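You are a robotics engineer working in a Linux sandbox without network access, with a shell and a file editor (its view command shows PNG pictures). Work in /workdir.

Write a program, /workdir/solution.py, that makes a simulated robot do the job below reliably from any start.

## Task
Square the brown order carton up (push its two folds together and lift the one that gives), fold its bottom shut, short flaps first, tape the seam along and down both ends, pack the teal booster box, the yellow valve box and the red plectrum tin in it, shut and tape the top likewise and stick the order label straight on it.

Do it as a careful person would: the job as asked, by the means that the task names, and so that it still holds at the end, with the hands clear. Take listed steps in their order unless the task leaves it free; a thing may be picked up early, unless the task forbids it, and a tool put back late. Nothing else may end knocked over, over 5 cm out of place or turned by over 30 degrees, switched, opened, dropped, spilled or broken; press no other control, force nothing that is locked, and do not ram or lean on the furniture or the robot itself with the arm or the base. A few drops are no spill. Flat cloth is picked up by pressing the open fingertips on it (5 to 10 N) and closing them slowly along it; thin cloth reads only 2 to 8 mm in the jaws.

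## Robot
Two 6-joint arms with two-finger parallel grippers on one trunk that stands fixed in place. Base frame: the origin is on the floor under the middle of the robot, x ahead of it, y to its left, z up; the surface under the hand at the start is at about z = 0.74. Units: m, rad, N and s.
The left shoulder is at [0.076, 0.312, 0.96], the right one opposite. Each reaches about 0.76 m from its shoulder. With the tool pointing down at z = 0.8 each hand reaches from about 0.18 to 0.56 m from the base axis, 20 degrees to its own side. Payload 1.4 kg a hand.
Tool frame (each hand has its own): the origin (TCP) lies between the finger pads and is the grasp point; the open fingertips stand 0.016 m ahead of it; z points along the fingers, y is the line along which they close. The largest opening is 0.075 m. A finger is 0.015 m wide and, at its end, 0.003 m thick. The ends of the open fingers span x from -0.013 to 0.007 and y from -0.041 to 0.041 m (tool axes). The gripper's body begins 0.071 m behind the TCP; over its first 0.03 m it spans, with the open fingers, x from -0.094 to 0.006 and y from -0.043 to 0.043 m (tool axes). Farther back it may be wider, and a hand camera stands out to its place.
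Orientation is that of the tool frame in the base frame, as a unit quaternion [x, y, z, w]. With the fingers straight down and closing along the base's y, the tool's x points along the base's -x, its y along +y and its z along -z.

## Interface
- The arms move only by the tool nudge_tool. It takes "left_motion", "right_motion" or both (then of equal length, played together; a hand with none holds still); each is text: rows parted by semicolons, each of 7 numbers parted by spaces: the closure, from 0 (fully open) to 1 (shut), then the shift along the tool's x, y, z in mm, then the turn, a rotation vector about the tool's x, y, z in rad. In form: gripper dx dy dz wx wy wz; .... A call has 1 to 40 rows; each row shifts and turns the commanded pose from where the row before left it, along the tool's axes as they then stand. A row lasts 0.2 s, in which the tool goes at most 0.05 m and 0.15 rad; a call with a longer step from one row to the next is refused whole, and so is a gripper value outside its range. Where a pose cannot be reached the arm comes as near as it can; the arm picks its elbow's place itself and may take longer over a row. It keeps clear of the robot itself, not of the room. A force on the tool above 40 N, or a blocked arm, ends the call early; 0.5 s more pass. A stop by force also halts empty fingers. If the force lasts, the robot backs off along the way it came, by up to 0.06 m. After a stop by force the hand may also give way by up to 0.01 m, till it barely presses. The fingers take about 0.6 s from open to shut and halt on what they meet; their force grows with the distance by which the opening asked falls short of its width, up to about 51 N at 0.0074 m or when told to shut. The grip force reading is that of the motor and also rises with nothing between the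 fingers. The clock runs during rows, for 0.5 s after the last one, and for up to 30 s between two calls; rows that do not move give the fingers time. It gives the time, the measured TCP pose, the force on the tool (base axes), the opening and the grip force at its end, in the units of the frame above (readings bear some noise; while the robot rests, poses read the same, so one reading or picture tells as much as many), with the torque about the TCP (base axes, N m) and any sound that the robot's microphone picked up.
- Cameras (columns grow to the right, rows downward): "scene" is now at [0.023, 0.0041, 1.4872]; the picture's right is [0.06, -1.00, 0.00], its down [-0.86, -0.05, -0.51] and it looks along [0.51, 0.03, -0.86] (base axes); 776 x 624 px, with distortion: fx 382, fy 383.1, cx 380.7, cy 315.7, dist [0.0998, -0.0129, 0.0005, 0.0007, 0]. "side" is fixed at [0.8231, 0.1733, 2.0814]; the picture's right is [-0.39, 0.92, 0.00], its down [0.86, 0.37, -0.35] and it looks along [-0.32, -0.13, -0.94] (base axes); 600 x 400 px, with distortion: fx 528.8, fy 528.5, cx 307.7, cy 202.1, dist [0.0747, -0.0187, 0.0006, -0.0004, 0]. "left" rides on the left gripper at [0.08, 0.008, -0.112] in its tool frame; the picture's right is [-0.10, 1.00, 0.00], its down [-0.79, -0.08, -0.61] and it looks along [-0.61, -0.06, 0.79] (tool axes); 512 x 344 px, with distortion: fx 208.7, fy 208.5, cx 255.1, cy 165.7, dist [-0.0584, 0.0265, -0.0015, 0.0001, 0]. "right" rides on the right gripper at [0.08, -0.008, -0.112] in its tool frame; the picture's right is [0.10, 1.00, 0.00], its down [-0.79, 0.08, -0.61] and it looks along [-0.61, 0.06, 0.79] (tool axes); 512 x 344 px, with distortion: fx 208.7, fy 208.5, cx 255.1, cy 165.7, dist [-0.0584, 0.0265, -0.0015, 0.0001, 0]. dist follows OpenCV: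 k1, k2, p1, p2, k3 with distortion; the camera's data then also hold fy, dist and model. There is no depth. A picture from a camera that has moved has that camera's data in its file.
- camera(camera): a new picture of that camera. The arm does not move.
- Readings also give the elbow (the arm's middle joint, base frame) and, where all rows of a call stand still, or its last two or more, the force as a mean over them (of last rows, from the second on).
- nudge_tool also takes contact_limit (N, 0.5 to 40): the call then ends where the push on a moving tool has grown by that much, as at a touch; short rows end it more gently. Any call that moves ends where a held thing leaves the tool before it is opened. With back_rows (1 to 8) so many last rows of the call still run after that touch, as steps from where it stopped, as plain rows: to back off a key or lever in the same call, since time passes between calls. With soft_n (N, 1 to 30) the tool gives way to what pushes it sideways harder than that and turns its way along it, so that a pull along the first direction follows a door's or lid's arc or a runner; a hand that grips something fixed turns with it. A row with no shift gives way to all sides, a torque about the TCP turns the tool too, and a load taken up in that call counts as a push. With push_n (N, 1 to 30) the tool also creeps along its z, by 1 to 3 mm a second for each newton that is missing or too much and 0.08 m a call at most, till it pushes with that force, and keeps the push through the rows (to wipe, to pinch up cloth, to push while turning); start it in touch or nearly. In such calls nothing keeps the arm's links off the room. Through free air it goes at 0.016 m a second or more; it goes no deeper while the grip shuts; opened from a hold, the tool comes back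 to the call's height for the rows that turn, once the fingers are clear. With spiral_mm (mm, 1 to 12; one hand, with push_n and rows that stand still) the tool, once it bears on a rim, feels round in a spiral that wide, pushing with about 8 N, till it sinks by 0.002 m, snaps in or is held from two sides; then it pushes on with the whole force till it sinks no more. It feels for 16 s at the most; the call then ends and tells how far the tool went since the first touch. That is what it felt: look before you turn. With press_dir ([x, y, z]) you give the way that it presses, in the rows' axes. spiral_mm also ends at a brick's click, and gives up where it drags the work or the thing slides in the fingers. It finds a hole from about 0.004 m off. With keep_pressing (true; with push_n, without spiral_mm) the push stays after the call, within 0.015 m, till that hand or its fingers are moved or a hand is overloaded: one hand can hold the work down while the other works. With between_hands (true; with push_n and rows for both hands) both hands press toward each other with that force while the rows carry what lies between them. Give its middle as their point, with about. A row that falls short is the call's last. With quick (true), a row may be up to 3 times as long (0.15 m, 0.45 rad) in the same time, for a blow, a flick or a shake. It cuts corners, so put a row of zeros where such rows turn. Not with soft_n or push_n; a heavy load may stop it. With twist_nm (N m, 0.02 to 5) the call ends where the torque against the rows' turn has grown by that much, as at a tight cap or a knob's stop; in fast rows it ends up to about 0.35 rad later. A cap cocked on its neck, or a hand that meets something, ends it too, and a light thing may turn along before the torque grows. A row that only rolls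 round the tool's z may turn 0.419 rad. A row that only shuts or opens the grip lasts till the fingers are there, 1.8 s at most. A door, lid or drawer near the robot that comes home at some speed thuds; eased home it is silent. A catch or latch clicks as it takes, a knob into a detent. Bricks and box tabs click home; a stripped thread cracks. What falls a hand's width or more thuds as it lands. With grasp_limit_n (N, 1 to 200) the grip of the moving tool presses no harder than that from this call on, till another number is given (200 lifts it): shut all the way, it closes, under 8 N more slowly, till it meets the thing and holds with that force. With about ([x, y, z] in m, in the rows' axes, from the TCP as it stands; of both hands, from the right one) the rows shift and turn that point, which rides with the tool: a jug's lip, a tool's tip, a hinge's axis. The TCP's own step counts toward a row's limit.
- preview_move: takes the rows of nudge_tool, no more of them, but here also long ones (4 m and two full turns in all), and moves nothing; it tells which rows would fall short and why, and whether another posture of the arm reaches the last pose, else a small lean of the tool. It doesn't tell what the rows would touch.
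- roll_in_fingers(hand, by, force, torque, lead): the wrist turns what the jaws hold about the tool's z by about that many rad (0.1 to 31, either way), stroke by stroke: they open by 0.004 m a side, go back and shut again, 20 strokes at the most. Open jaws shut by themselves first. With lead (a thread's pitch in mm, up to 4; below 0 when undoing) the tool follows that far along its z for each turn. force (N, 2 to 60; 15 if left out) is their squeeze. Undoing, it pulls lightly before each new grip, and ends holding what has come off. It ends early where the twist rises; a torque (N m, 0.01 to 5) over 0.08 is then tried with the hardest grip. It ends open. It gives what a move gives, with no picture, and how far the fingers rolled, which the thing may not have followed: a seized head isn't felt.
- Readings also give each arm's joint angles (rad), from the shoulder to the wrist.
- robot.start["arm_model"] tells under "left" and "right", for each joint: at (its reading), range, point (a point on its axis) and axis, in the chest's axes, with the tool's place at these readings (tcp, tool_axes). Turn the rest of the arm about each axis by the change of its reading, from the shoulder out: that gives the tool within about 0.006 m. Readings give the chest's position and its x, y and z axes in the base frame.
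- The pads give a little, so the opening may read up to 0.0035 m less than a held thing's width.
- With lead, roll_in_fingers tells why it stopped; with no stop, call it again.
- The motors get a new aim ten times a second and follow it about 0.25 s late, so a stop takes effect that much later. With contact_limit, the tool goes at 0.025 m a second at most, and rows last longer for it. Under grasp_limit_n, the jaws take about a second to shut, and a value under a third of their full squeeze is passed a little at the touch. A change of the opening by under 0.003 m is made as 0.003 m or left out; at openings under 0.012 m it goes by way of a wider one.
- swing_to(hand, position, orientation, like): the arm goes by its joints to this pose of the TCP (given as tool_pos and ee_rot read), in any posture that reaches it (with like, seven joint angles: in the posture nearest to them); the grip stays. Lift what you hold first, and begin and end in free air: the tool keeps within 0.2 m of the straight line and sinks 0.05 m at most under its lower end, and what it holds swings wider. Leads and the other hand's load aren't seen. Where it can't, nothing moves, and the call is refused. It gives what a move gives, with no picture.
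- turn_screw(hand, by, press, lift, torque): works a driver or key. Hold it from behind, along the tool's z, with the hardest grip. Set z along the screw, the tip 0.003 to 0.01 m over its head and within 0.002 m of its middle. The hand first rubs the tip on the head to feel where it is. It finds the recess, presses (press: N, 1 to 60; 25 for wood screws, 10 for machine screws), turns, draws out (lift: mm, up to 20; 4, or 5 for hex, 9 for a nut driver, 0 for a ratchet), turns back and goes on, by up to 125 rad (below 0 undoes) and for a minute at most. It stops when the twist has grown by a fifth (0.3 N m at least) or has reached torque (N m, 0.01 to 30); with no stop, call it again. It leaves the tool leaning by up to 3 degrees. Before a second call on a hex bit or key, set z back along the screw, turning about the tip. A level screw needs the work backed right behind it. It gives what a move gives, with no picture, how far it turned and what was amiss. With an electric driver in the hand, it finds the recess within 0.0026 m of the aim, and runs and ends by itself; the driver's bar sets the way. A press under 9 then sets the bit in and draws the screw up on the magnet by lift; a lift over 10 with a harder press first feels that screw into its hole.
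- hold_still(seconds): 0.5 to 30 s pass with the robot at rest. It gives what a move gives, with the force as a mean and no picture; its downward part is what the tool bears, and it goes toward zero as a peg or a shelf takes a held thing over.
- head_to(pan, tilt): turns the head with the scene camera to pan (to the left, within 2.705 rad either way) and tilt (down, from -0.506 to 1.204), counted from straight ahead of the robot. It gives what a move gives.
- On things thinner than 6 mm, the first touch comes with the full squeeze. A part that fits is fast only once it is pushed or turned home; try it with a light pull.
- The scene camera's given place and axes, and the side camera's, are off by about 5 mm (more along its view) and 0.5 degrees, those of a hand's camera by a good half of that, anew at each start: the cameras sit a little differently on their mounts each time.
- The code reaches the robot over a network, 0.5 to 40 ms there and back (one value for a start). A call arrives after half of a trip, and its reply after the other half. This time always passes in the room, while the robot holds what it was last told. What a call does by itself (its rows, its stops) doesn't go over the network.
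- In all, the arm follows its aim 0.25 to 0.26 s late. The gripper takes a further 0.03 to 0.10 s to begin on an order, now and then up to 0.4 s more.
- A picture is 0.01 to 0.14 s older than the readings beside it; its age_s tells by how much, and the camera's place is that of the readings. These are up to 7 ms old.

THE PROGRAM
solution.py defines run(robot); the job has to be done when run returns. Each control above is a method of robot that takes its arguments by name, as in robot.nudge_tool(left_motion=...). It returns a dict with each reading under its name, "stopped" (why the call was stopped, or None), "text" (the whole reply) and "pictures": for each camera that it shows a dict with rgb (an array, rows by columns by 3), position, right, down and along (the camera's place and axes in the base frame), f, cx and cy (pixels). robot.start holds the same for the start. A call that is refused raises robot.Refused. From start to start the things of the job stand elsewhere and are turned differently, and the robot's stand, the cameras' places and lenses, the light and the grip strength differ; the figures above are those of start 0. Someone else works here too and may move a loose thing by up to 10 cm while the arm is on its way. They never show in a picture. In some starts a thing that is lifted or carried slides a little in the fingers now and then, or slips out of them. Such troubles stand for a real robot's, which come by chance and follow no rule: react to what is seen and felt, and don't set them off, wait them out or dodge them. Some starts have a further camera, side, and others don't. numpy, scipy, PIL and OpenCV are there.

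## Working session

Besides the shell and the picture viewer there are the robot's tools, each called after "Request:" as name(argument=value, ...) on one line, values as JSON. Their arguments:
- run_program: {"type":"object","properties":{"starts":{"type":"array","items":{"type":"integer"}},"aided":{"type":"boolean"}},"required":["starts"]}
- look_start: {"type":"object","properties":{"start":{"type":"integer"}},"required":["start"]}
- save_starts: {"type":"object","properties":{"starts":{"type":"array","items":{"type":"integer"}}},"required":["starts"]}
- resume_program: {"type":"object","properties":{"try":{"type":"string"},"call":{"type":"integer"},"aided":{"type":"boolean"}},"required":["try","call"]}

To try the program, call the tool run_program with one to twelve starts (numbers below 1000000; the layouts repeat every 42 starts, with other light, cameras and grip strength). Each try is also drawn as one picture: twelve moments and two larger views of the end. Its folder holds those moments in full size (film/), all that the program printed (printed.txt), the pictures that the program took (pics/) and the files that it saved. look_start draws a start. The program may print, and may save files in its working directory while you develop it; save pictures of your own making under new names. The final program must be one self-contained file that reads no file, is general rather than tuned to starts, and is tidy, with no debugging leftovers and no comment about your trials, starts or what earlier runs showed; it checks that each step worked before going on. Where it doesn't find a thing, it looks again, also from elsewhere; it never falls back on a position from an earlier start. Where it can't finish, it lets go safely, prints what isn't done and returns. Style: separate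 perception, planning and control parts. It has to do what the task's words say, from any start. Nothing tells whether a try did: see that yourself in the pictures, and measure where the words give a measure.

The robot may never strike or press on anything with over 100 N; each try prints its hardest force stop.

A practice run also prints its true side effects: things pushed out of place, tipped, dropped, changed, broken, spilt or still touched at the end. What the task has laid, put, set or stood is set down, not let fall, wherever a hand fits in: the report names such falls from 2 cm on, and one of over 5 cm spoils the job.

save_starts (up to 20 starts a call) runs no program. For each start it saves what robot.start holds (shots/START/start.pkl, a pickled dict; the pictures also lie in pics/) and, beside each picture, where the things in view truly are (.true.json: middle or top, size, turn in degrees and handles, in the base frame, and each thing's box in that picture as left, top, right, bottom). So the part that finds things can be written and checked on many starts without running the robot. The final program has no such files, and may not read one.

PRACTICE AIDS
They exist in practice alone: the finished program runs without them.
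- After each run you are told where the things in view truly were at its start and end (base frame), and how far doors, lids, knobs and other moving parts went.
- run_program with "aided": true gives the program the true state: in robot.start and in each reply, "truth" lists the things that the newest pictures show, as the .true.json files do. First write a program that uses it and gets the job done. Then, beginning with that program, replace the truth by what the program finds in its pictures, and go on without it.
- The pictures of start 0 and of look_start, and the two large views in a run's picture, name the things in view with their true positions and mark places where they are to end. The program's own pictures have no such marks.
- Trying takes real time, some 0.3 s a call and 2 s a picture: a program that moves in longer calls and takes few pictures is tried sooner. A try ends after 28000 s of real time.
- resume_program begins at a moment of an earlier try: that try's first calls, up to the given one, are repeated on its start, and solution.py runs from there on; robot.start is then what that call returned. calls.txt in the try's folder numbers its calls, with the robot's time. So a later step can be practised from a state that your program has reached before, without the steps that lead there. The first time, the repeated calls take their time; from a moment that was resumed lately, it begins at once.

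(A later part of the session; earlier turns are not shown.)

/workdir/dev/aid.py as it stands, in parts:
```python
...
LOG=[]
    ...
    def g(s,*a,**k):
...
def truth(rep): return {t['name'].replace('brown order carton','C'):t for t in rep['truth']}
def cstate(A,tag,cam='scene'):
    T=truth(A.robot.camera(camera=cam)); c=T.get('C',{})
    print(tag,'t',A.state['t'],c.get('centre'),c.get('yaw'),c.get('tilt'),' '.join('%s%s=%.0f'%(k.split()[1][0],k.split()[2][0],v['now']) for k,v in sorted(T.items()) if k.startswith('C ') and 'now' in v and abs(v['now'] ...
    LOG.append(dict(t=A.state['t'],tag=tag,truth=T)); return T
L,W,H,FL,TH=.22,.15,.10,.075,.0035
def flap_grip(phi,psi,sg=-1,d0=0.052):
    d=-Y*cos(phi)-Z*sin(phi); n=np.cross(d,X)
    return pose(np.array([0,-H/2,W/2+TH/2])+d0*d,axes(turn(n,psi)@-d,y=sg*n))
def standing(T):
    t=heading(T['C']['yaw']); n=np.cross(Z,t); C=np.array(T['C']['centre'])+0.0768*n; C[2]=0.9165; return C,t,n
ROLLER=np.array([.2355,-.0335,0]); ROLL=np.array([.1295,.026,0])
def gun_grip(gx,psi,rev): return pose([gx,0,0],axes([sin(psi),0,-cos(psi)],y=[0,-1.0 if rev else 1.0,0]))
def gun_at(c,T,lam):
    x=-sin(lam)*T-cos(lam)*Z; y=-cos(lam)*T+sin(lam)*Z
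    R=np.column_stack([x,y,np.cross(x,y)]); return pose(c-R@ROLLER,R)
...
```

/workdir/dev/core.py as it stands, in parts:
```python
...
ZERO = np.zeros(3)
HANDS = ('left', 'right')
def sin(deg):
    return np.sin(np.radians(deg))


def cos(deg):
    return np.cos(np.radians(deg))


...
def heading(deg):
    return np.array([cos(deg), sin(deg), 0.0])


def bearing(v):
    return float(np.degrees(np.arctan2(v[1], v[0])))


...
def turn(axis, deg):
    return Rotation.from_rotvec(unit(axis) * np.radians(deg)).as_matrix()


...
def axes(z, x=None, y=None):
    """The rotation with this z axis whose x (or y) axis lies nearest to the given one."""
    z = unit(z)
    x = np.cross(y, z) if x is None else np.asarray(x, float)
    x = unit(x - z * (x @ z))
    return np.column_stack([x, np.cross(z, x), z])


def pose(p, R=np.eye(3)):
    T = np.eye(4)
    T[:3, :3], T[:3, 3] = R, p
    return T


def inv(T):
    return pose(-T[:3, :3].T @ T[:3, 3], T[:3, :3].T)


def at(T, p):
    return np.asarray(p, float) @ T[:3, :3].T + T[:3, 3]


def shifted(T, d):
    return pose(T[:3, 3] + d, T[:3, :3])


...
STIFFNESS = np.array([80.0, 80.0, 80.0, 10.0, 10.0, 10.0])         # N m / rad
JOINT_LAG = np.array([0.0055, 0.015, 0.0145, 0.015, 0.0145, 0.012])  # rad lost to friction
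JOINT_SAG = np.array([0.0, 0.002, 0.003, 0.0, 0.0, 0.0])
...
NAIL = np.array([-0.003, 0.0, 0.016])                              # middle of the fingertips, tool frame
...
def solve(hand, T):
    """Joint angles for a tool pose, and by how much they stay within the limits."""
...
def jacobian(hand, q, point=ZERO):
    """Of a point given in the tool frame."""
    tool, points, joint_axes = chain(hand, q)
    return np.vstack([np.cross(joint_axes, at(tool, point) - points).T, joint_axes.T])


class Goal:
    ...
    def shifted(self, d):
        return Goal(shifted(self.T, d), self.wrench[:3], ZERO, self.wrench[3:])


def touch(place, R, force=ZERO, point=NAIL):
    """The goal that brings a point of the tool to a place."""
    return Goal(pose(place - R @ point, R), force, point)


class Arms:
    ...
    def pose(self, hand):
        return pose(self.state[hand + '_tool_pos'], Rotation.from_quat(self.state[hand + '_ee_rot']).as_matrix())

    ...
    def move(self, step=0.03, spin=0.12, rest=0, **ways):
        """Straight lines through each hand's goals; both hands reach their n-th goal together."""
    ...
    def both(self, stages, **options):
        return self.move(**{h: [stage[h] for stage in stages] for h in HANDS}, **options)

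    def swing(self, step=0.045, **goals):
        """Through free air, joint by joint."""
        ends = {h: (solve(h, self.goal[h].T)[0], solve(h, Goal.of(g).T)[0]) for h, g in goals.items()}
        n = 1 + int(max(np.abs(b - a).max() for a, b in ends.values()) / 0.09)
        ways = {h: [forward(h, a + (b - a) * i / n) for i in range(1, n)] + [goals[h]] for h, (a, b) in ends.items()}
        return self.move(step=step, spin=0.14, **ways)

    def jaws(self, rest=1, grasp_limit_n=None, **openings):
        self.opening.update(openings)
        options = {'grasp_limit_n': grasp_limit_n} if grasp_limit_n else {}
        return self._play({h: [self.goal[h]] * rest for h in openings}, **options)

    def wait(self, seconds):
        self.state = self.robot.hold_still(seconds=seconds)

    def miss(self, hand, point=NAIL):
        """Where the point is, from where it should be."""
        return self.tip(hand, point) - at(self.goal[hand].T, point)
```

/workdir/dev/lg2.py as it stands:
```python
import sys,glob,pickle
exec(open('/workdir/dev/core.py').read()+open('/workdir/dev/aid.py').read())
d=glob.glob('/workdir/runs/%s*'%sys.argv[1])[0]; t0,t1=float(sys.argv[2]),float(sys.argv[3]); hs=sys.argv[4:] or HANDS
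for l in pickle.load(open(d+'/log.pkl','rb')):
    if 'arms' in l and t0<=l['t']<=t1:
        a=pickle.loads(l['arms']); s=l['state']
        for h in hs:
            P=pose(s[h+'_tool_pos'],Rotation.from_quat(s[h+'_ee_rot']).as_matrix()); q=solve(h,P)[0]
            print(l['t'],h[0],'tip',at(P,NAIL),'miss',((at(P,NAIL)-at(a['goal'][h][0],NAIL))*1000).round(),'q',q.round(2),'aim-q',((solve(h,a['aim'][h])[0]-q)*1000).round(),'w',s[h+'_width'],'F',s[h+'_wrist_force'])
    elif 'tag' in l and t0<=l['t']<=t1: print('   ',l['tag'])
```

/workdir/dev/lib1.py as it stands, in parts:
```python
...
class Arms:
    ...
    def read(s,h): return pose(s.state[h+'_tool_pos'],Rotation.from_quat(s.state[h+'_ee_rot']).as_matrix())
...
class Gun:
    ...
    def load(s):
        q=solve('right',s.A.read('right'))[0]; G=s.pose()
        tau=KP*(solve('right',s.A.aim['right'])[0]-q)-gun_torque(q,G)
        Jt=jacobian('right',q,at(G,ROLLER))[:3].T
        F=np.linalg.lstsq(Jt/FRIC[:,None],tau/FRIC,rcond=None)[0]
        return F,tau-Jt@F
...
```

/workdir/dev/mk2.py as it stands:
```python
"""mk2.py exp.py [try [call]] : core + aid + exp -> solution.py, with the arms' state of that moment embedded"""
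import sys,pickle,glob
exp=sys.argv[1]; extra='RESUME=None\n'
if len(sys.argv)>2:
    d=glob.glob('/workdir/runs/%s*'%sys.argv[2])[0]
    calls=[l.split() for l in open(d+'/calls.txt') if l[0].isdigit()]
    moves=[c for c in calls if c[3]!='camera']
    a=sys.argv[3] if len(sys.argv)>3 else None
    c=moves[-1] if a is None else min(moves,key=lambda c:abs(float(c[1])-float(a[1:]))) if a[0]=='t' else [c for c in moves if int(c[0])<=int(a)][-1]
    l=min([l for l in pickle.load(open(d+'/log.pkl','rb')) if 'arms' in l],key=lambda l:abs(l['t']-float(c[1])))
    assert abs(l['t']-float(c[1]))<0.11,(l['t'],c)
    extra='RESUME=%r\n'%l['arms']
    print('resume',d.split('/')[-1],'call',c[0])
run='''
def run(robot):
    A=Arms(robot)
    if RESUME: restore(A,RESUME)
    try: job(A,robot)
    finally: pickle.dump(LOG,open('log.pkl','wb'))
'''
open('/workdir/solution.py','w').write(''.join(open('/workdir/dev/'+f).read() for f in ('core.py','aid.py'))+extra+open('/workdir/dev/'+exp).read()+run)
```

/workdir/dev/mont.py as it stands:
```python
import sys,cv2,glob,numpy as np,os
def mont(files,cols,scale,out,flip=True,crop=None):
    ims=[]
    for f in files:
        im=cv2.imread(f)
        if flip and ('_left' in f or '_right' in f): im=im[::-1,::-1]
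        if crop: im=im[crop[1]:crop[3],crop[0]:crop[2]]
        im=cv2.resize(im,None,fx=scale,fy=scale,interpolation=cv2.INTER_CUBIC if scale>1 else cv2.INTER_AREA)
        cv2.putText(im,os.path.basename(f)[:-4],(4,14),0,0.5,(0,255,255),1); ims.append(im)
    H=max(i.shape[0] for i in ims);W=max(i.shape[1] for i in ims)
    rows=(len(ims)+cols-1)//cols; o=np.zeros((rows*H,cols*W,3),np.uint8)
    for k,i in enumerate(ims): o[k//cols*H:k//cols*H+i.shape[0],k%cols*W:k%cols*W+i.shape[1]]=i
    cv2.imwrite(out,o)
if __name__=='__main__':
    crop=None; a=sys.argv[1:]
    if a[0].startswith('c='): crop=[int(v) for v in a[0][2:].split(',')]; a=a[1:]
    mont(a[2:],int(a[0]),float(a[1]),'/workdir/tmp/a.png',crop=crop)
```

Request:
resume_program(try="035_start8", call=72, aided=true)

```text
start 8: the program ran to its end; ended at 131 s after 24 calls; force stops 0; side effects: none; picture: runs/037_start8/film.png
truly, at the start (base frame, m): brown order carton middle [0.465, 0.09, 0.742], turned -90.0 degrees; teal booster box middle [0.403, 0.35, 0.765], turned -90.0 degrees; brown order carton inside top [0.42, 0.09, 0.818], turned -90.0 degrees; yellow valve box middle [0.486, 0.35, 0.764], turned -90.0 degrees; red plectrum tin middle [0.568, 0.35, 0.755], turned -90.0 degrees; order label middle [0.669, -0.15, 0.815], turned -90.0 degrees; brown order carton back bottom flap middle [0.376, -0.06, 0.751], turned to 0.0 degrees (shut 90.0, open 0.0); brown order carton front bottom flap middle [0.376, 0.09, 0.742], turned to 0.0 degrees (shut 90.0, open 0.0); brown order carton left bottom flap middle [0.38, 0.125, 0.748], turned to 0.0 degrees (shut 90.0, open 0.0); brown order carton back wall middle [0.465, -0.06, 0.751], turned to 178.0 degrees (shut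 90.0, open 0.0); order tray middle [0.485, 0.35, 0.746], turned -90.0 degrees; brown order carton left wall middle [0.465, 0.125, 0.748], turned to 2.0 degrees (shut 90.0, open 0.0); brown order carton back top flap middle [0.554, -0.06, 0.751], turned to 0.0 degrees (shut 90.0, open 0.0); brown order carton left top flap middle [0.55, 0.125, 0.748], turned to 0.0 degrees (shut 90.0, open 0.0); brown order carton front top flap middle [0.554, 0.09, 0.742], turned to 0.0 degrees (shut 90.0, open 0.0); red tape gun middle [0.496, -0.3, 0.769], turned 0.0 degrees
truly, at the end (base frame, m): brown order carton middle [0.38, -0.051, 0.866], turned -22.0 degrees; teal booster box middle [0.403, 0.35, 0.765], turned -90.0 degrees; brown order carton inside top [0.408, 0.021, 0.911], turned -22.0 degrees; yellow valve box middle [0.486, 0.35, 0.764], turned -90.0 degrees; red plectrum tin middle [0.568, 0.35, 0.755], turned -90.0 degrees; order label middle [0.669, -0.15, 0.815], turned -90.0 degrees; brown order carton front bottom flap middle [0.382, -0.045, 0.955], turned to 8.3 degrees (shut 90.0, open 0.0); brown order carton back bottom flap middle [0.431, 0.061, 0.94], turned to 53.2 degrees (shut 90.0, open 0.0); brown order carton left bottom flap middle [0.342, 0.045, 0.911], turned to 92.9 degrees (shut 90.0, open 0.0); brown order carton back wall middle [0.443, 0.09, 0.866], turned to 92.6 degrees (shut 90.0, open 0.0); brown order carton right bottom flap middle [0.481, -0.006, 0.907], turned to 98.9 degrees (shut 90.0, open 0.0); brown order carton left wall middle [0.307, 0.061, 0.866], turned to 87.4 degrees (shut 90.0, open 0.0); brown order carton right wall middle [0.515, -0.022, 0.866], turned to 87.4 degrees (shut 90.0, open 0.0); brown order carton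 front top flap middle [0.38, -0.051, 0.778], turned to -1.1 degrees (shut 90.0, open 0.0); brown order carton back top flap middle [0.442, 0.089, 0.778], turned to 1.9 degrees (shut 90.0, open 0.0); brown order carton left top flap middle [0.308, 0.061, 0.782], turned to 1.1 degrees (shut 90.0, open 0.0)
truly, parts that move: brown order carton back bottom flap turns from 90 (shut) to 0 (open) degrees: 0 at the start, -5.1 to 90.6 on the way, 53.2 at the end; brown order carton front bottom flap turns from 90 (shut) to 0 (open) degrees: 0 at the start, -0.9 to 19.5 on the way, 8.3 at the end; brown order carton left bottom flap turns from 90 (shut) to 0 (open) degrees: 0 at the start, 0 to 93.2 on the way, 92.9 at the end; brown order carton back wall turns from 90 (shut) to 0 (open) degrees: 178 at the start, 92 to 178 on the way, 92.6 at the end; brown order carton left wall turns from 90 (shut) to 0 (open) degrees: 2 at the start, 2 to 88 on the way, 87.4 at the end; brown order carton back top flap turns from 90 (shut) to 0 (open) degrees: 0 at the start, 0 to 14.3 on the way, 1.9 at the end; brown order carton left top flap turns from 90 (shut) to 0 (open) degrees: 0 at the start, 0 to 1.1 on the way, 1.1 at the end; brown order carton front top flap turns from 90 (shut) to 0 (open) degrees: 0 at the start, -4.1 to 0.7 on the way, -1.1 at the end
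start t 94.2 [0.331, 0.002, 0.866] -90.0 90 bb=-5 lb=93 lw=88 rb=99 miss [ 1 -1 -1] [ 1  0 -1]
turned t 105.6 [0.374, -0.072, 0.866] -20.0 89 bb=-5 lb=93 lw=87 rb=99 miss [-1  1  3] [-1 -1  1]
free t 107.9 [0.375, -0.072, 0.866] -20.0 90 bb=-5 lb=93 lw=87 rb=99 miss [ 4 -4 11] [-1 -1  1]
ready t 113.8 [0.375, -0.072, 0.866] -20.0 90 bb=-5 lb=93 lw=87 rb=99 miss [-4  0  2] [-6 -1 -3]
25 t 115.7 [0.374, -0.072, 0.866] -21.0 90 bb=15 fb=12 lb=93 lw=87 rb=99 miss [ 1  6 -1] [-4 -8 -8]
70 t 117.3 [0.378, -0.057, 0.866] -22.0 90 bb=65 bt=9 fb=10 lb=93 lw=87 rb=99 miss [ 6 12 -2] [-14 -24 -18]
90 t 118.4 [0.381, -0.05, 0.866] -22.0 91 bb=90 bt=14 fb=9 ft=-4 lb=93 lw=87 rb=99 miss [ 6 12 -8] [-11 -16  -9]
90 hard t 119.4 [0.381, -0.05, 0.866] -22.0 91 bb=91 bt=14 fb=9 ft=-4 lb=93 lw=87 rb=99 miss [ 5 13 -9] [-11 -16 -10]
free t 131.2 [0.38, -0.051, 0.866] -22.0 90 bb=53 fb=8 lb=93 lw=87 rb=99 miss [ 0  0 -3] [1 1 1]
```

```bash
cd /workdir; grep -n "107.9\|113.8" runs/037_start8/calls.txt; cat > dev/e22.py <<'E'
def job(A,robot):
    state=lambda tag: cstate(A,tag)
    T=state('start')
    C,t,n=standing(T); C[2]=.92
    def press(phi,p,d=0.058,off=0,F=7):
        out={}
        for h,e,a in (('left',n,heading(-75)),('right',-n,n)):
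            along=cos(phi)*Z-sin(phi)*e; o=sin(phi)*Z+cos(phi)*e
            R=axes(cos(p)*a-sin(p)*Z,x=-a)
            out[h]=touch(C+e*0.0768+d*along+(TH/2+.002+off)*o,R,-F*o*(off==0))
        return out
    A.both([press(0,45,F=3),press(10,45,F=6)],step=0.008); state('10')
    A.both([press(25,45)],step=0.008); state('25')
    A.both([press(45,46,F=7.5)],step=0.008); state('45')
    A.both([press(70,48,d=.052,F=8)],step=0.01); state('70')
    A.both([press(90,50,d=0.045,F=10)],step=0.01); state('90')
    A.wait(9)
    A.both([press(70,50,d=0.045,off=0.005),press(40,50,off=0.04)],step=0.015); state('free')
E
python3 dev/mk2.py e22.py 037 t113.8
```

```text
80:80 107.9 s nudge_tool
81:81 107.9 s camera
84:84 113.8 s nudge_tool
85:85 113.8 s camera
resume 037_start8 call 84
```

Request:
resume_program(try="037_start8", call=84, aided=true)

```text
start 8: the program ran to its end; ended at 132 s after 14 calls; force stops 0; side effects: none; picture: runs/038_start8/film.png
truly, at the start (base frame, m): brown order carton middle [0.465, 0.09, 0.742], turned -90.0 degrees; teal booster box middle [0.403, 0.35, 0.765], turned -90.0 degrees; brown order carton inside top [0.42, 0.09, 0.818], turned -90.0 degrees; yellow valve box middle [0.486, 0.35, 0.764], turned -90.0 degrees; red plectrum tin middle [0.568, 0.35, 0.755], turned -90.0 degrees; order label middle [0.669, -0.15, 0.815], turned -90.0 degrees; brown order carton back bottom flap middle [0.376, -0.06, 0.751], turned to 0.0 degrees (shut 90.0, open 0.0); brown order carton front bottom flap middle [0.376, 0.09, 0.742], turned to 0.0 degrees (shut 90.0, open 0.0); brown order carton left bottom flap middle [0.38, 0.125, 0.748], turned to 0.0 degrees (shut 90.0, open 0.0); brown order carton back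 wall middle [0.465, -0.06, 0.751], turned to 178.0 degrees (shut 90.0, open 0.0); order tray middle [0.485, 0.35, 0.746], turned -90.0 degrees; brown order carton left wall middle [0.465, 0.125, 0.748], turned to 2.0 degrees (shut 90.0, open 0.0); brown order carton back top flap middle [0.554, -0.06, 0.751], turned to 0.0 degrees (shut 90.0, open 0.0); brown order carton left top flap middle [0.55, 0.125, 0.748], turned to 0.0 degrees (shut 90.0, open 0.0); brown order carton front top flap middle [0.554, 0.09, 0.742], turned to 0.0 degrees (shut 90.0, open 0.0); red tape gun middle [0.496, -0.3, 0.769], turned 0.0 degrees
truly, at the end (base frame, m): brown order carton middle [0.384, -0.05, 0.866], turned -21.0 degrees; teal booster box middle [0.403, 0.35, 0.765], turned -90.0 degrees; brown order carton inside top [0.411, 0.021, 0.911], turned -21.0 degrees; yellow valve box middle [0.486, 0.35, 0.764], turned -90.0 degrees; red plectrum tin middle [0.568, 0.35, 0.755], turned -90.0 degrees; order label middle [0.669, -0.15, 0.815], turned -90.0 degrees; brown order carton front bottom flap middle [0.385, -0.048, 0.955], turned to 4.1 degrees (shut 90.0, open 0.0); brown order carton back bottom flap middle [0.434, 0.062, 0.94], turned to 53.1 degrees (shut 90.0, open 0.0); brown order carton left bottom flap middle [0.345, 0.045, 0.911], turned to 93.1 degrees (shut 90.0, open 0.0); brown order carton back wall middle [0.445, 0.091, 0.866], turned to 92.6 degrees (shut 90.0, open 0.0); brown order carton right bottom flap middle [0.484, -0.005, 0.907], turned to 98.9 degrees (shut 90.0, open 0.0); brown order carton left wall middle [0.31, 0.06, 0.866], turned to 87.4 degrees (shut 90.0, open 0.0); brown order carton right wall middle [0.519, -0.02, 0.866], turned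 to 87.4 degrees (shut 90.0, open 0.0); brown order carton front top flap middle [0.384, -0.051, 0.778], turned to -1.3 degrees (shut 90.0, open 0.0); brown order carton back top flap middle [0.445, 0.09, 0.778], turned to 1.2 degrees (shut 90.0, open 0.0); brown order carton left top flap middle [0.311, 0.06, 0.782], turned to 1.1 degrees (shut 90.0, open 0.0)
truly, parts that move: brown order carton back bottom flap turns from 90 (shut) to 0 (open) degrees: 0 at the start, -5.1 to 90.6 on the way, 53.1 at the end; brown order carton front bottom flap turns from 90 (shut) to 0 (open) degrees: 0 at the start, -0.9 to 16.7 on the way, 4.1 at the end; brown order carton left bottom flap turns from 90 (shut) to 0 (open) degrees: 0 at the start, 0 to 93.2 on the way, 93.1 at the end; brown order carton back wall turns from 90 (shut) to 0 (open) degrees: 178 at the start, 92 to 178 on the way, 92.6 at the end; brown order carton left wall turns from 90 (shut) to 0 (open) degrees: 2 at the start, 2 to 88 on the way, 87.4 at the end; brown order carton back top flap turns from 90 (shut) to 0 (open) degrees: 0 at the start, 0 to 12.8 on the way, 1.2 at the end; brown order carton left top flap turns from 90 (shut) to 0 (open) degrees: 0 at the start, 0 to 1.1 on the way, 1.1 at the end; brown order carton front top flap turns from 90 (shut) to 0 (open) degrees: 0 at the start, -6.7 to 0.7 on the way, -1.3 at the end
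start t 113.8 [0.375, -0.072, 0.866] -20.0 90 bb=-5 lb=93 lw=87 rb=99 miss [-4  0  2] [-6 -1 -3]
10 t 115.5 [0.374, -0.074, 0.866] -20.0 90 bb=12 fb=11 lb=93 lw=87 rb=99 miss [-6 -4 -3] [0 3 1]
25 t 116.7 [0.375, -0.071, 0.866] -20.0 90 bb=25 bt=3 fb=17 lb=93 lw=87 rb=99 miss [-5 -1 -3] [-4 -4 -9]
45 t 117.9 [0.375, -0.059, 0.866] -21.0 90 bb=50 bt=5 fb=10 lb=93 lw=87 rb=99 miss [-4  7 -9] [-16 -16 -28]
70 t 119.0 [0.377, -0.054, 0.866] -21.0 90 bb=80 bt=8 fb=10 ft=-3 lb=93 lw=87 rb=99 miss [ -3   9 -12] [-20 -22 -24]
90 t 120.1 [0.378, -0.05, 0.866] -21.0 90 bb=91 bt=12 fb=10 ft=-6 lb=93 lw=87 rb=99 miss [-2 11 -7] [-17 -17  -9]
free t 132.0 [0.384, -0.05, 0.866] -21.0 90 bb=53 fb=4 lb=93 lw=87 rb=99 miss [ 2 -1  1] [ 1  0 -2]
```

```bash
cd /workdir; python3 - <<'E'
s=open('dev/core.py').read()
s=s.replace('''    def miss(self, hand''','''    def insist(self, hand, gain=0.8, most=(0.06, 0.06, 0.06, 0.2, 0.2, 0.1)):
        """Adds what the joints still lack to the commands that follow."""
        lack = solve(hand, self.goal[hand].T)[0] - solve(hand, self.pose(hand))[0]
        self.trim[hand] = np.clip(self.trim[hand] + gain * lack, -np.array(most), most)

    def relax(self):
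        self.trim = {h: np.zeros(6) for h in HANDS}

    def miss(self, hand''')
open('dev/core.py','w').write(s)
s=open('dev/aid.py').read()
s+='''FRIC=np.array([.6,1.2,1.2,.15,.15,.12])
def push(A,h,point=NAIL):
    q=solve(h,A.pose(h))[0]; w,c=A.load[h]
    tau=STIFFNESS*(solve(h,A.aim[h])[0]-q-JOINT_LAG*A.slack[h]*0.7+JOINT_SAG)-jacobian(h,q,c)[2]*w
    return np.linalg.lstsq(jacobian(h,q,point)[:3].T/FRIC[:,None],tau/FRIC,rcond=None)[0]
'''
open('dev/aid.py','w').write(s)
E
cat > dev/e22.py <<'E'
def job(A,robot):
    state=lambda tag: cstate(A,tag)
    T=state('start')
    C,t,n=standing(T); C[2]=.92
    def press(phi,p,d=0.058,off=0,F=7):
        out={}
        for h,e,a in (('left',n,heading(-75)),('right',-n,n)):
            along=cos(phi)*Z-sin(phi)*e; o=sin(phi)*Z+cos(phi)*e
            R=axes(cos(p)*a-sin(p)*Z,x=-a)
            out[h]=touch(C+e*0.0768+d*along+(TH/2+.002+off)*o,R,-F*o*(off==0))
        return out
    A.both([press(0,45,F=3),press(10,45,F=6)],step=0.008); state('10')
    for phi in (16,22,28,36,45,57,70):
        A.both([press(phi,45+phi/20,d=.058-.006*phi/70)],step=0.008); state(str(phi))
        print('    F',*[np.array([push(A,h)@n,push(A,h)@t,push(A,h)[2]]).round(1) for h in HANDS])
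        for h in HANDS: A.insist(h)
    A.both([press(90,50,d=0.045,F=9)],step=0.01); state('90')
    A.wait(9); A.relax()
    A.both([press(70,50,d=0.045,off=0.005),press(40,50,off=0.04)],step=0.015); state('free')
E
python3 dev/mk2.py e22.py 037 t113.8
```

```text
resume 037_start8 call 84
```

Request:
resume_program(try="037_start8", call=84, aided=true)

```text
start 8: the program ran to its end; ended at 135 s after 22 calls; force stops 0; side effects: none; picture: runs/039_start8/film.png
truly, at the start (base frame, m): brown order carton middle [0.465, 0.09, 0.742], turned -90.0 degrees; teal booster box middle [0.403, 0.35, 0.765], turned -90.0 degrees; brown order carton inside top [0.42, 0.09, 0.818], turned -90.0 degrees; yellow valve box middle [0.486, 0.35, 0.764], turned -90.0 degrees; red plectrum tin middle [0.568, 0.35, 0.755], turned -90.0 degrees; order label middle [0.669, -0.15, 0.815], turned -90.0 degrees; brown order carton back bottom flap middle [0.376, -0.06, 0.751], turned to 0.0 degrees (shut 90.0, open 0.0); brown order carton front bottom flap middle [0.376, 0.09, 0.742], turned to 0.0 degrees (shut 90.0, open 0.0); brown order carton left bottom flap middle [0.38, 0.125, 0.748], turned to 0.0 degrees (shut 90.0, open 0.0); brown order carton back wall middle [0.465, -0.06, 0.751], turned to 178.0 degrees (shut 90.0, open 0.0); order tray middle [0.485, 0.35, 0.746], turned -90.0 degrees; brown order carton left wall middle [0.465, 0.125, 0.748], turned to 2.0 degrees (shut 90.0, open 0.0); brown order carton back top flap middle [0.554, -0.06, 0.751], turned to 0.0 degrees (shut 90.0, open 0.0); brown order carton left top flap middle [0.55, 0.125, 0.748], turned to 0.0 degrees (shut 90.0, open 0.0); brown order carton front top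 flap middle [0.554, 0.09, 0.742], turned to 0.0 degrees (shut 90.0, open 0.0); red tape gun middle [0.496, -0.3, 0.769], turned 0.0 degrees
truly, at the end (base frame, m): brown order carton middle [0.374, -0.073, 0.866], turned -20.0 degrees; teal booster box middle [0.403, 0.35, 0.765], turned -90.0 degrees; brown order carton inside top [0.4, -0.001, 0.911], turned -20.0 degrees; yellow valve box middle [0.486, 0.35, 0.764], turned -90.0 degrees; red plectrum tin middle [0.568, 0.35, 0.755], turned -90.0 degrees; order label middle [0.669, -0.15, 0.815], turned -90.0 degrees; brown order carton front bottom flap middle [0.385, -0.044, 0.94], turned to 52.9 degrees (shut 90.0, open 0.0); brown order carton back bottom flap middle [0.422, 0.041, 0.94], turned to 53.0 degrees (shut 90.0, open 0.0); brown order carton back wall middle [0.432, 0.069, 0.866], turned to 92.6 degrees (shut 90.0, open 0.0); brown order carton left bottom flap middle [0.333, 0.022, 0.911], turned to 93.1 degrees (shut 90.0, open 0.0); brown order carton right bottom flap middle [0.474, -0.026, 0.907], turned to 99.1 degrees (shut 90.0, open 0.0); brown order carton left wall middle [0.298, 0.036, 0.866], turned to 87.4 degrees (shut 90.0, open 0.0); brown order carton right wall middle [0.509, -0.04, 0.866], turned to 87.4 degrees (shut 90.0, open 0.0); brown order carton front top flap middle [0.374, -0.073, 0.778], turned to -0.7 degrees (shut 90.0, open 0.0); brown order carton back top flap middle [0.432, 0.068, 0.778], turned to 1.9 degrees (shut 90.0, open 0.0); brown order carton left top flap middle [0.299, 0.036, 0.782], turned to 1.1 degrees (shut 90.0, open 0.0)
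truly, parts that move: brown order carton back bottom flap turns from 90 (shut) to 0 (open) degrees: 0 at the start, -5.1 to 90.5 on the way, 53 at the end; brown order carton front bottom flap turns from 90 (shut) to 0 (open) degrees: 0 at the start, 0 to 90.4 on the way, 52.9 at the end; brown order carton left bottom flap turns from 90 (shut) to 0 (open) degrees: 0 at the start, 0 to 93.1 on the way, 93.1 at the end; brown order carton back wall turns from 90 (shut) to 0 (open) degrees: 178 at the start, 92.6 to 178 on the way, 92.6 at the end; brown order carton left wall turns from 90 (shut) to 0 (open) degrees: 2 at the start, 2 to 87.4 on the way, 87.4 at the end; brown order carton back top flap turns from 90 (shut) to 0 (open) degrees: 0 at the start, 0 to 3.2 on the way, 1.9 at the end; brown order carton left top flap turns from 90 (shut) to 0 (open) degrees: 0 at the start, 0 to 1.1 on the way, 1.1 at the end; brown order carton front top flap turns from 90 (shut) to 0 (open) degrees: 0 at the start, -2 to 0.7 on the way, -0.7 at the end
start t 113.8 [0.375, -0.072, 0.866] -20.0 90 bb=-5 lb=93 lw=87 rb=99 miss [-4  0  2] [-6 -1 -3]
10 t 115.6 [0.373, -0.075, 0.866] -20.0 90 bb=12 fb=11 lb=93 lw=87 rb=99 miss [-7 -5 -2] [0 3 2]
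16 t 116.4 [0.373, -0.075, 0.866] -20.0 90 bb=15 fb=16 lb=93 lw=87 rb=99 miss [-6 -3 -1] [1 2 1]
    F [-6.2  0.9 -3. ] [ 6.  -0.  -2.5]
22 t 117.3 [0.374, -0.074, 0.866] -20.0 90 bb=19 fb=21 lb=93 lw=87 rb=99 miss [-5 -1  0] [2 2 1]
    F [-5.9  1.7 -4.6] [ 5.2 -0.1 -2.5]
28 t 118.1 [0.374, -0.074, 0.866] -20.0 90 bb=21 fb=23 lb=93 lw=87 rb=99 miss [-2  2  0] [-1 -2 -1]
    F [-6.   2.2 -5.6] [ 5.5 -0.1 -3.3]
36 t 118.9 [0.374, -0.074, 0.866] -20.0 90 bb=24 fb=30 lb=93 lw=87 rb=99 miss [ 5  6 -4] [-2 -3 -2]
    F [-6.5  1.8 -5.7] [ 6.1  0.1 -4.7]
45 t 119.9 [0.374, -0.074, 0.866] -20.0 90 bb=34 fb=41 lb=93 lw=87 rb=99 miss [ 4  4 -3] [-1 -2 -2]
    F [-6.1  0.9 -5.1] [ 5.5  0.  -5.4]
57 t 120.9 [0.374, -0.074, 0.866] -20.0 90 bb=42 fb=51 lb=93 lw=87 rb=99 miss [5 4 1] [-2 -2  1]
    F [-6.2  1.4 -7.1] [ 5.7  0.3 -7. ]
70 t 121.8 [0.374, -0.074, 0.866] -20.0 90 bb=60 fb=68 lb=93 lw=87 rb=99 miss [3 1 1] [-2 -2  2]
    F [-4.8  0.6 -7.6] [ 5.6  0.6 -8.9]
90 t 122.8 [0.375, -0.072, 0.866] -20.0 90 bb=90 bt=3 fb=90 lb=93 lw=87 miss [ 2 -4 -5] [1 4 3]
free t 134.6 [0.374, -0.073, 0.866] -20.0 90 bb=53 fb=53 lb=93 lw=87 rb=99 miss [ 1 -1 -5] [ 0  0 -1]
```

```bash
cd /workdir
cat >> dev/aid.py <<'E'
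COM=np.array([0.11,0.01,0])
def gstate(A,tag,grip,C,Tv,cam='scene'):
    T=truth(A.robot.camera(camera=cam)); c=T.get('C',{}); g=T.get('red tape gun',{}); N=np.cross(Z,Tv); F=np.array([Tv,N,Z])
    G=A.pose('right')@inv(grip); rp=at(inv(grip),ROLLER)
    txt=[l for l in A.state['text'].split('\n') if not l.startswith(('left','right','t:','chest','head'))]
    print(tag,A.state['t'],'roller',(F@(at(G,ROLLER)-C)*1000).round(),'lam %.0f'%np.degrees(np.arctan2(-G[:3,0]@Tv,-G[2,0])),'F',(F@push(A,'right',rp)).round(1),'L',(F@push(A,'left')).round(1),'gunerr',None if not g else (F@(np.array(g['centre'])-at(G,[.094,.017,0]))*1000).round(),'C',c.get('centre'),c.get('yaw'),c.get('tilt'),
      ' '.join('%s%s=%.0f'%(k.split()[1][0],k.split()[2][0],v['now']) for k,v in sorted(T.items()) if k.startswith(('C front','C back')) and 'flap' in k and abs(v['now'])>2.5),[k for k in T if 'tape' in k and 'gun' not in k],txt or '')
    LOG.append(dict(t=A.state['t'],tag=tag,truth=T)); return T
E
cat > dev/e23.py <<'E'
def job(A,robot):
    state=lambda tag: cstate(A,tag)
    T=state('start')
    C,t,n=standing(T); C[2]=.9218; Tv=-t
    R=axes(cos(60)*t-sin(60)*Z,x=-t); P=C+0.05*Tv
    A.opening.update(left=.06,right=.06)
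    G0=pose([0.402,-0.317,0.769]); nat=gun_grip(0.03,10,False); rev=gun_grip(0.025,30,True)
    A.move(left=A.goal['left'].shifted(0.05*Z),right=A.goal['right'].shifted(0.03*Z-0.05*n))
    A.swing(left=touch(P+0.07*Z,R),right=shifted(G0@nat,0.15*Z)); state('above')
    A.move(left=touch(P+0.035*Z,R,-4*Z),step=0.01); state('touch')
    A.move(left=touch(P+0.015*Z,R,-12*Z),step=0.008); state('half')
    A.move(left=touch(P,R,-18*Z),step=0.008); state('down'); print(push(A,'left'))
    A.move(right=G0@nat,rest=1); A.jaws(right=0,rest=2); A.load['right']=(4,at(inv(nat),COM))
    A.move(right=shifted(G0@nat,0.04*Z),step=0.015)
    G1=pose(np.array([0.50,-0.285,0.769])-turn(Z,55)@ROLL,turn(Z,55))
    A.move(right=shifted(G1@nat,0.04*Z),step=0.02,spin=0.08); A.move(right=G1@nat,step=0.01); A.load['right']=(0,ZERO); A.move(right=G1@nat,rest=1)
    G1=A.pose('right')@inv(nat)
    A.jaws(right=.06); A.move(right=shifted(G1@nat,0.09*Z))
    G1=pose([*G1[:2,3],0.769],turn(Z,bearing(G1[:3,0]))); print(truth(robot.camera(camera='scene'))['red tape gun'],G1[:3,3],bearing(G1[:3,0]))
    A.swing(right=shifted(G1@rev,0.09*Z)); A.move(right=G1@rev,rest=1); print(solve('right',G1@rev)); state('regrasp')
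    A.jaws(right=0,rest=2); A.load['right']=(4,at(inv(rev),COM))
    A.move(right=shifted(G1@rev,0.2*Z),step=0.02); gstate(A,'lift',rev,C,Tv)
    A.swing(right=gun_at(C-0.17*Tv+0.05*Z,Tv,10)@rev,step=0.025); gstate(A,'ready',rev,C,Tv); robot.camera(camera='right'); robot.camera(camera='left')
E
python3 dev/mk2.py e23.py 039
```

```text
resume 039_start8 call 105
```

Request:
resume_program(try="039_start8", call=105, aided=true)

```text
start 8: the program ran to its end; ended at 174 s after 29 calls; force stops 0; side effects: mo carton back bottom is still touched; mo carton front bottom is still touched; mo gun is still touched; picture: runs/040_start8/film.png
truly, at the start (base frame, m): brown order carton middle [0.465, 0.09, 0.742], turned -90.0 degrees; teal booster box middle [0.403, 0.35, 0.765], turned -90.0 degrees; brown order carton inside top [0.42, 0.09, 0.818], turned -90.0 degrees; yellow valve box middle [0.486, 0.35, 0.764], turned -90.0 degrees; red plectrum tin middle [0.568, 0.35, 0.755], turned -90.0 degrees; order label middle [0.669, -0.15, 0.815], turned -90.0 degrees; brown order carton back bottom flap middle [0.376, -0.06, 0.751], turned to 0.0 degrees (shut 90.0, open 0.0); brown order carton front bottom flap middle [0.376, 0.09, 0.742], turned to 0.0 degrees (shut 90.0, open 0.0); brown order carton left bottom flap middle [0.38, 0.125, 0.748], turned to 0.0 degrees (shut 90.0, open 0.0); brown order carton back wall middle [0.465, -0.06, 0.751], turned to 178.0 degrees (shut 90.0, open 0.0); order tray middle [0.485, 0.35, 0.746], turned -90.0 degrees; brown order carton left wall middle [0.465, 0.125, 0.748], turned to 2.0 degrees (shut 90.0, open 0.0); brown order carton back top flap middle [0.554, -0.06, 0.751], turned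 to 0.0 degrees (shut 90.0, open 0.0); brown order carton left top flap middle [0.55, 0.125, 0.748], turned to 0.0 degrees (shut 90.0, open 0.0); brown order carton front top flap middle [0.554, 0.09, 0.742], turned to 0.0 degrees (shut 90.0, open 0.0); red tape gun middle [0.496, -0.3, 0.769], turned 0.0 degrees
truly, at the end (base frame, m): brown order carton middle [0.374, -0.074, 0.866], turned -20.0 degrees; teal booster box middle [0.403, 0.35, 0.765], turned -90.0 degrees; brown order carton inside top [0.4, -0.002, 0.911], turned -20.0 degrees; yellow valve box middle [0.486, 0.35, 0.764], turned -90.0 degrees; red plectrum tin middle [0.568, 0.35, 0.755], turned -90.0 degrees; order label middle [0.669, -0.15, 0.815], turned -90.0 degrees; brown order carton left bottom flap middle [0.333, 0.02, 0.911], turned to 93.0 degrees (shut 90.0, open 0.0); brown order carton left wall middle [0.298, 0.035, 0.866], turned to 87.4 degrees (shut 90.0, open 0.0); brown order carton front bottom flap middle [0.387, -0.038, 0.917], turned to 90.4 degrees (shut 90.0, open 0.0); brown order carton back bottom flap middle [0.419, 0.032, 0.917], turned to 90.6 degrees (shut 90.0, open 0.0); red tape gun middle [0.543, -0.061, 1.072], turned -67.0 degrees; brown order carton back wall middle [0.432, 0.068, 0.866], turned to 92.6 degrees (shut 90.0, open 0.0); brown order carton right bottom flap middle [0.473, -0.027, 0.907], turned to 99.1 degrees (shut 90.0, open 0.0); brown order carton left top flap middle [0.299, 0.035, 0.781], turned to 1.1 degrees (shut 90.0, open 0.0); brown order carton front top flap middle [0.374, -0.074, 0.778], turned to 0.3 degrees (shut 90.0, open 0.0); brown order carton back top flap middle [0.432, 0.067, 0.778], turned to 0.9 degrees (shut 90.0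, open 0.0)
truly, parts that move: brown order carton back bottom flap turns from 90 (shut) to 0 (open) degrees: 0 at the start, -5.1 to 90.6 on the way, 90.6 at the end; brown order carton front bottom flap turns from 90 (shut) to 0 (open) degrees: 0 at the start, 0 to 90.4 on the way, 90.4 at the end; brown order carton left bottom flap turns from 90 (shut) to 0 (open) degrees: 0 at the start, 0 to 93.1 on the way, 93 at the end; brown order carton back wall turns from 90 (shut) to 0 (open) degrees: 178 at the start, 92.6 to 178 on the way, 92.6 at the end; brown order carton left wall turns from 90 (shut) to 0 (open) degrees: 2 at the start, 2 to 87.4 on the way, 87.4 at the end; brown order carton back top flap turns from 90 (shut) to 0 (open) degrees: 0 at the start, 0 to 3.2 on the way, 0.9 at the end; brown order carton left top flap turns from 90 (shut) to 0 (open) degrees: 0 at the start, 0 to 1.1 on the way, 1.1 at the end; brown order carton front top flap turns from 90 (shut) to 0 (open) degrees: 0 at the start, -2 to 0.7 on the way, 0.3 at the end
start t 134.6 [0.374, -0.073, 0.866] -20.0 90 bb=53 fb=53 lb=93 lw=87 rb=99 miss [ 1 -1 -4] [ 0  0 -1]
above t 139.2 [0.374, -0.073, 0.866] -20.0 90 bb=53 fb=53 lb=93 lw=87 miss [-2  0 -3] [-1 -1  1]
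touch t 140.6 [0.374, -0.074, 0.866] -20.0 90 bb=60 fb=60 lb=93 lw=87 miss [-8  8 -7] [-1 -1  1]
half t 141.8 [0.374, -0.074, 0.866] -20.0 90 bb=88 fb=88 lb=93 lw=87 miss [ -8   8 -14] [-1 -1  1]
down t 142.8 [0.374, -0.074, 0.866] -20.0 90 bb=91 fb=90 lb=93 lw=87 miss [-9 10 -5] [-1 -1  1]
[  1.687  -1.139 -20.084]
{'name': 'red tape gun', 'centre': [0.488, -0.321, 0.769], 'size': [0.307, 0.125, 0.058], 'yaw': 54.0, 'tilt': 0, 'foot_top_z': [0.74, 0.798], 'handles': [[0.447, -0.407, 0.769]]} [ 0.449 -0.409  0.769] 55.34521482570774
(array([-0.512,  0.78 ,  1.843,  0.466,  1.05 ,  1.678]), np.float64(0.3812306828651393))
regrasp t 164.1 [0.374, -0.074, 0.866] -20.0 90 bb=91 fb=90 lb=93 lw=87 miss [-9 10 -5] [-2  0  1]
lift 168.2 roller [-282.  149.   50.] lam 92 F [0.8 0.5 0. ] L [ -1.7   0.5 -20. ] gunerr [ 0.  1. -3.] C [0.374, -0.074, 0.866] -20.0 90 bb=91 fb=90 [] 
  ! reach right -0.267 [ 0.3    0.767  0.244  1.253  0.88  -0.688]
ready 174.4 roller [-116.    4.   10.] lam 3 F [-1.2 -0.4 -8.3] L [ -1.7   0.5 -20.1] gunerr [ 4.  5. -4.] C [0.374, -0.074, 0.866] -20.0 90 bb=91 fb=90 [] ['heard: rip']
```

```bash
cd /workdir; cat runs/040_start8/calls.txt | tail -32; ls runs/040_start8/pics; python3 dev/lg2.py 040 163 175 right; python3 dev/mont.py 2 1.3 $(ls runs/040_start8/pics/*.png | tail -4)
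```

```text
103 122.8 s camera
104 132.4 s hold_still
105 134.6 s nudge_tool
106 134.6 s camera
107 135.6 s nudge_tool
108 139.2 s nudge_tool
109 139.2 s camera
110 140.6 s nudge_tool
111 140.6 s camera
112 141.8 s nudge_tool
113 141.8 s camera
114 142.8 s nudge_tool
115 142.8 s camera
116 144.8 s nudge_tool
117 145.9 s nudge_tool
118 147.2 s nudge_tool
119 150.2 s nudge_tool
120 151.7 s nudge_tool
121 152.6 s nudge_tool
122 154.4 s nudge_tool
123 155.7 s nudge_tool
124 155.7 s camera
125 162.8 s nudge_tool
126 164.1 s nudge_tool
127 164.1 s camera
128 165.4 s nudge_tool
129 168.2 s nudge_tool
130 168.2 s camera
131 174.4 s nudge_tool
132 174.4 s camera
133 174.5 s camera
134 174.5 s camera
133_scene.json
133_scene.png
136_scene.json
136_scene.png
138_scene.json
138_scene.png
140_scene.json
140_scene.png
142_scene.json
142_scene.png
152_scene.json
152_scene.png
156_scene.json
156_scene.png
159_scene.json
159_scene.png
161_scene.json
161_scene.png
162_right.json
162_right.png
163_left.json
163_left.png
164.1 r tip [ 0.464 -0.383  0.754] miss [-2.  0.  1.] q [-0.51  0.77  1.85  0.47  1.05  1.68] aim-q [ -3.  18.   4. -14. -11.  10.] w 0.0598 F [0.8, -0.5, 2.2]
    regrasp
165.4 r tip [ 0.466 -0.384  0.755] miss [ 0. -0.  1.] q [-0.51  0.77  1.85  0.45  1.04  1.68] aim-q [-3. 18.  1. -2. -7. 10.] w 0.0218 F [-0.1, -1.4, 2.3]
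168.2 r tip [ 0.469 -0.385  0.954] miss [ 3. -1.  1.] q [-0.51  0.43  1.53  1.12  1.04  1.69] aim-q [ -3. -37. -32.  22. -87.   2.] w 0.0218 F [0.2, 0.6, -6.7]
    lift
174.4 r tip [ 0.533 -0.037  1.138] miss [-30.   7. -41.] q [ 0.31  0.71  0.44  1.18  0.81 -0.64] aim-q [ -2.  25. -18.  -9.  36. -67.] w 0.0218 F [6.0, 1.2, 6.5]
    ready
```

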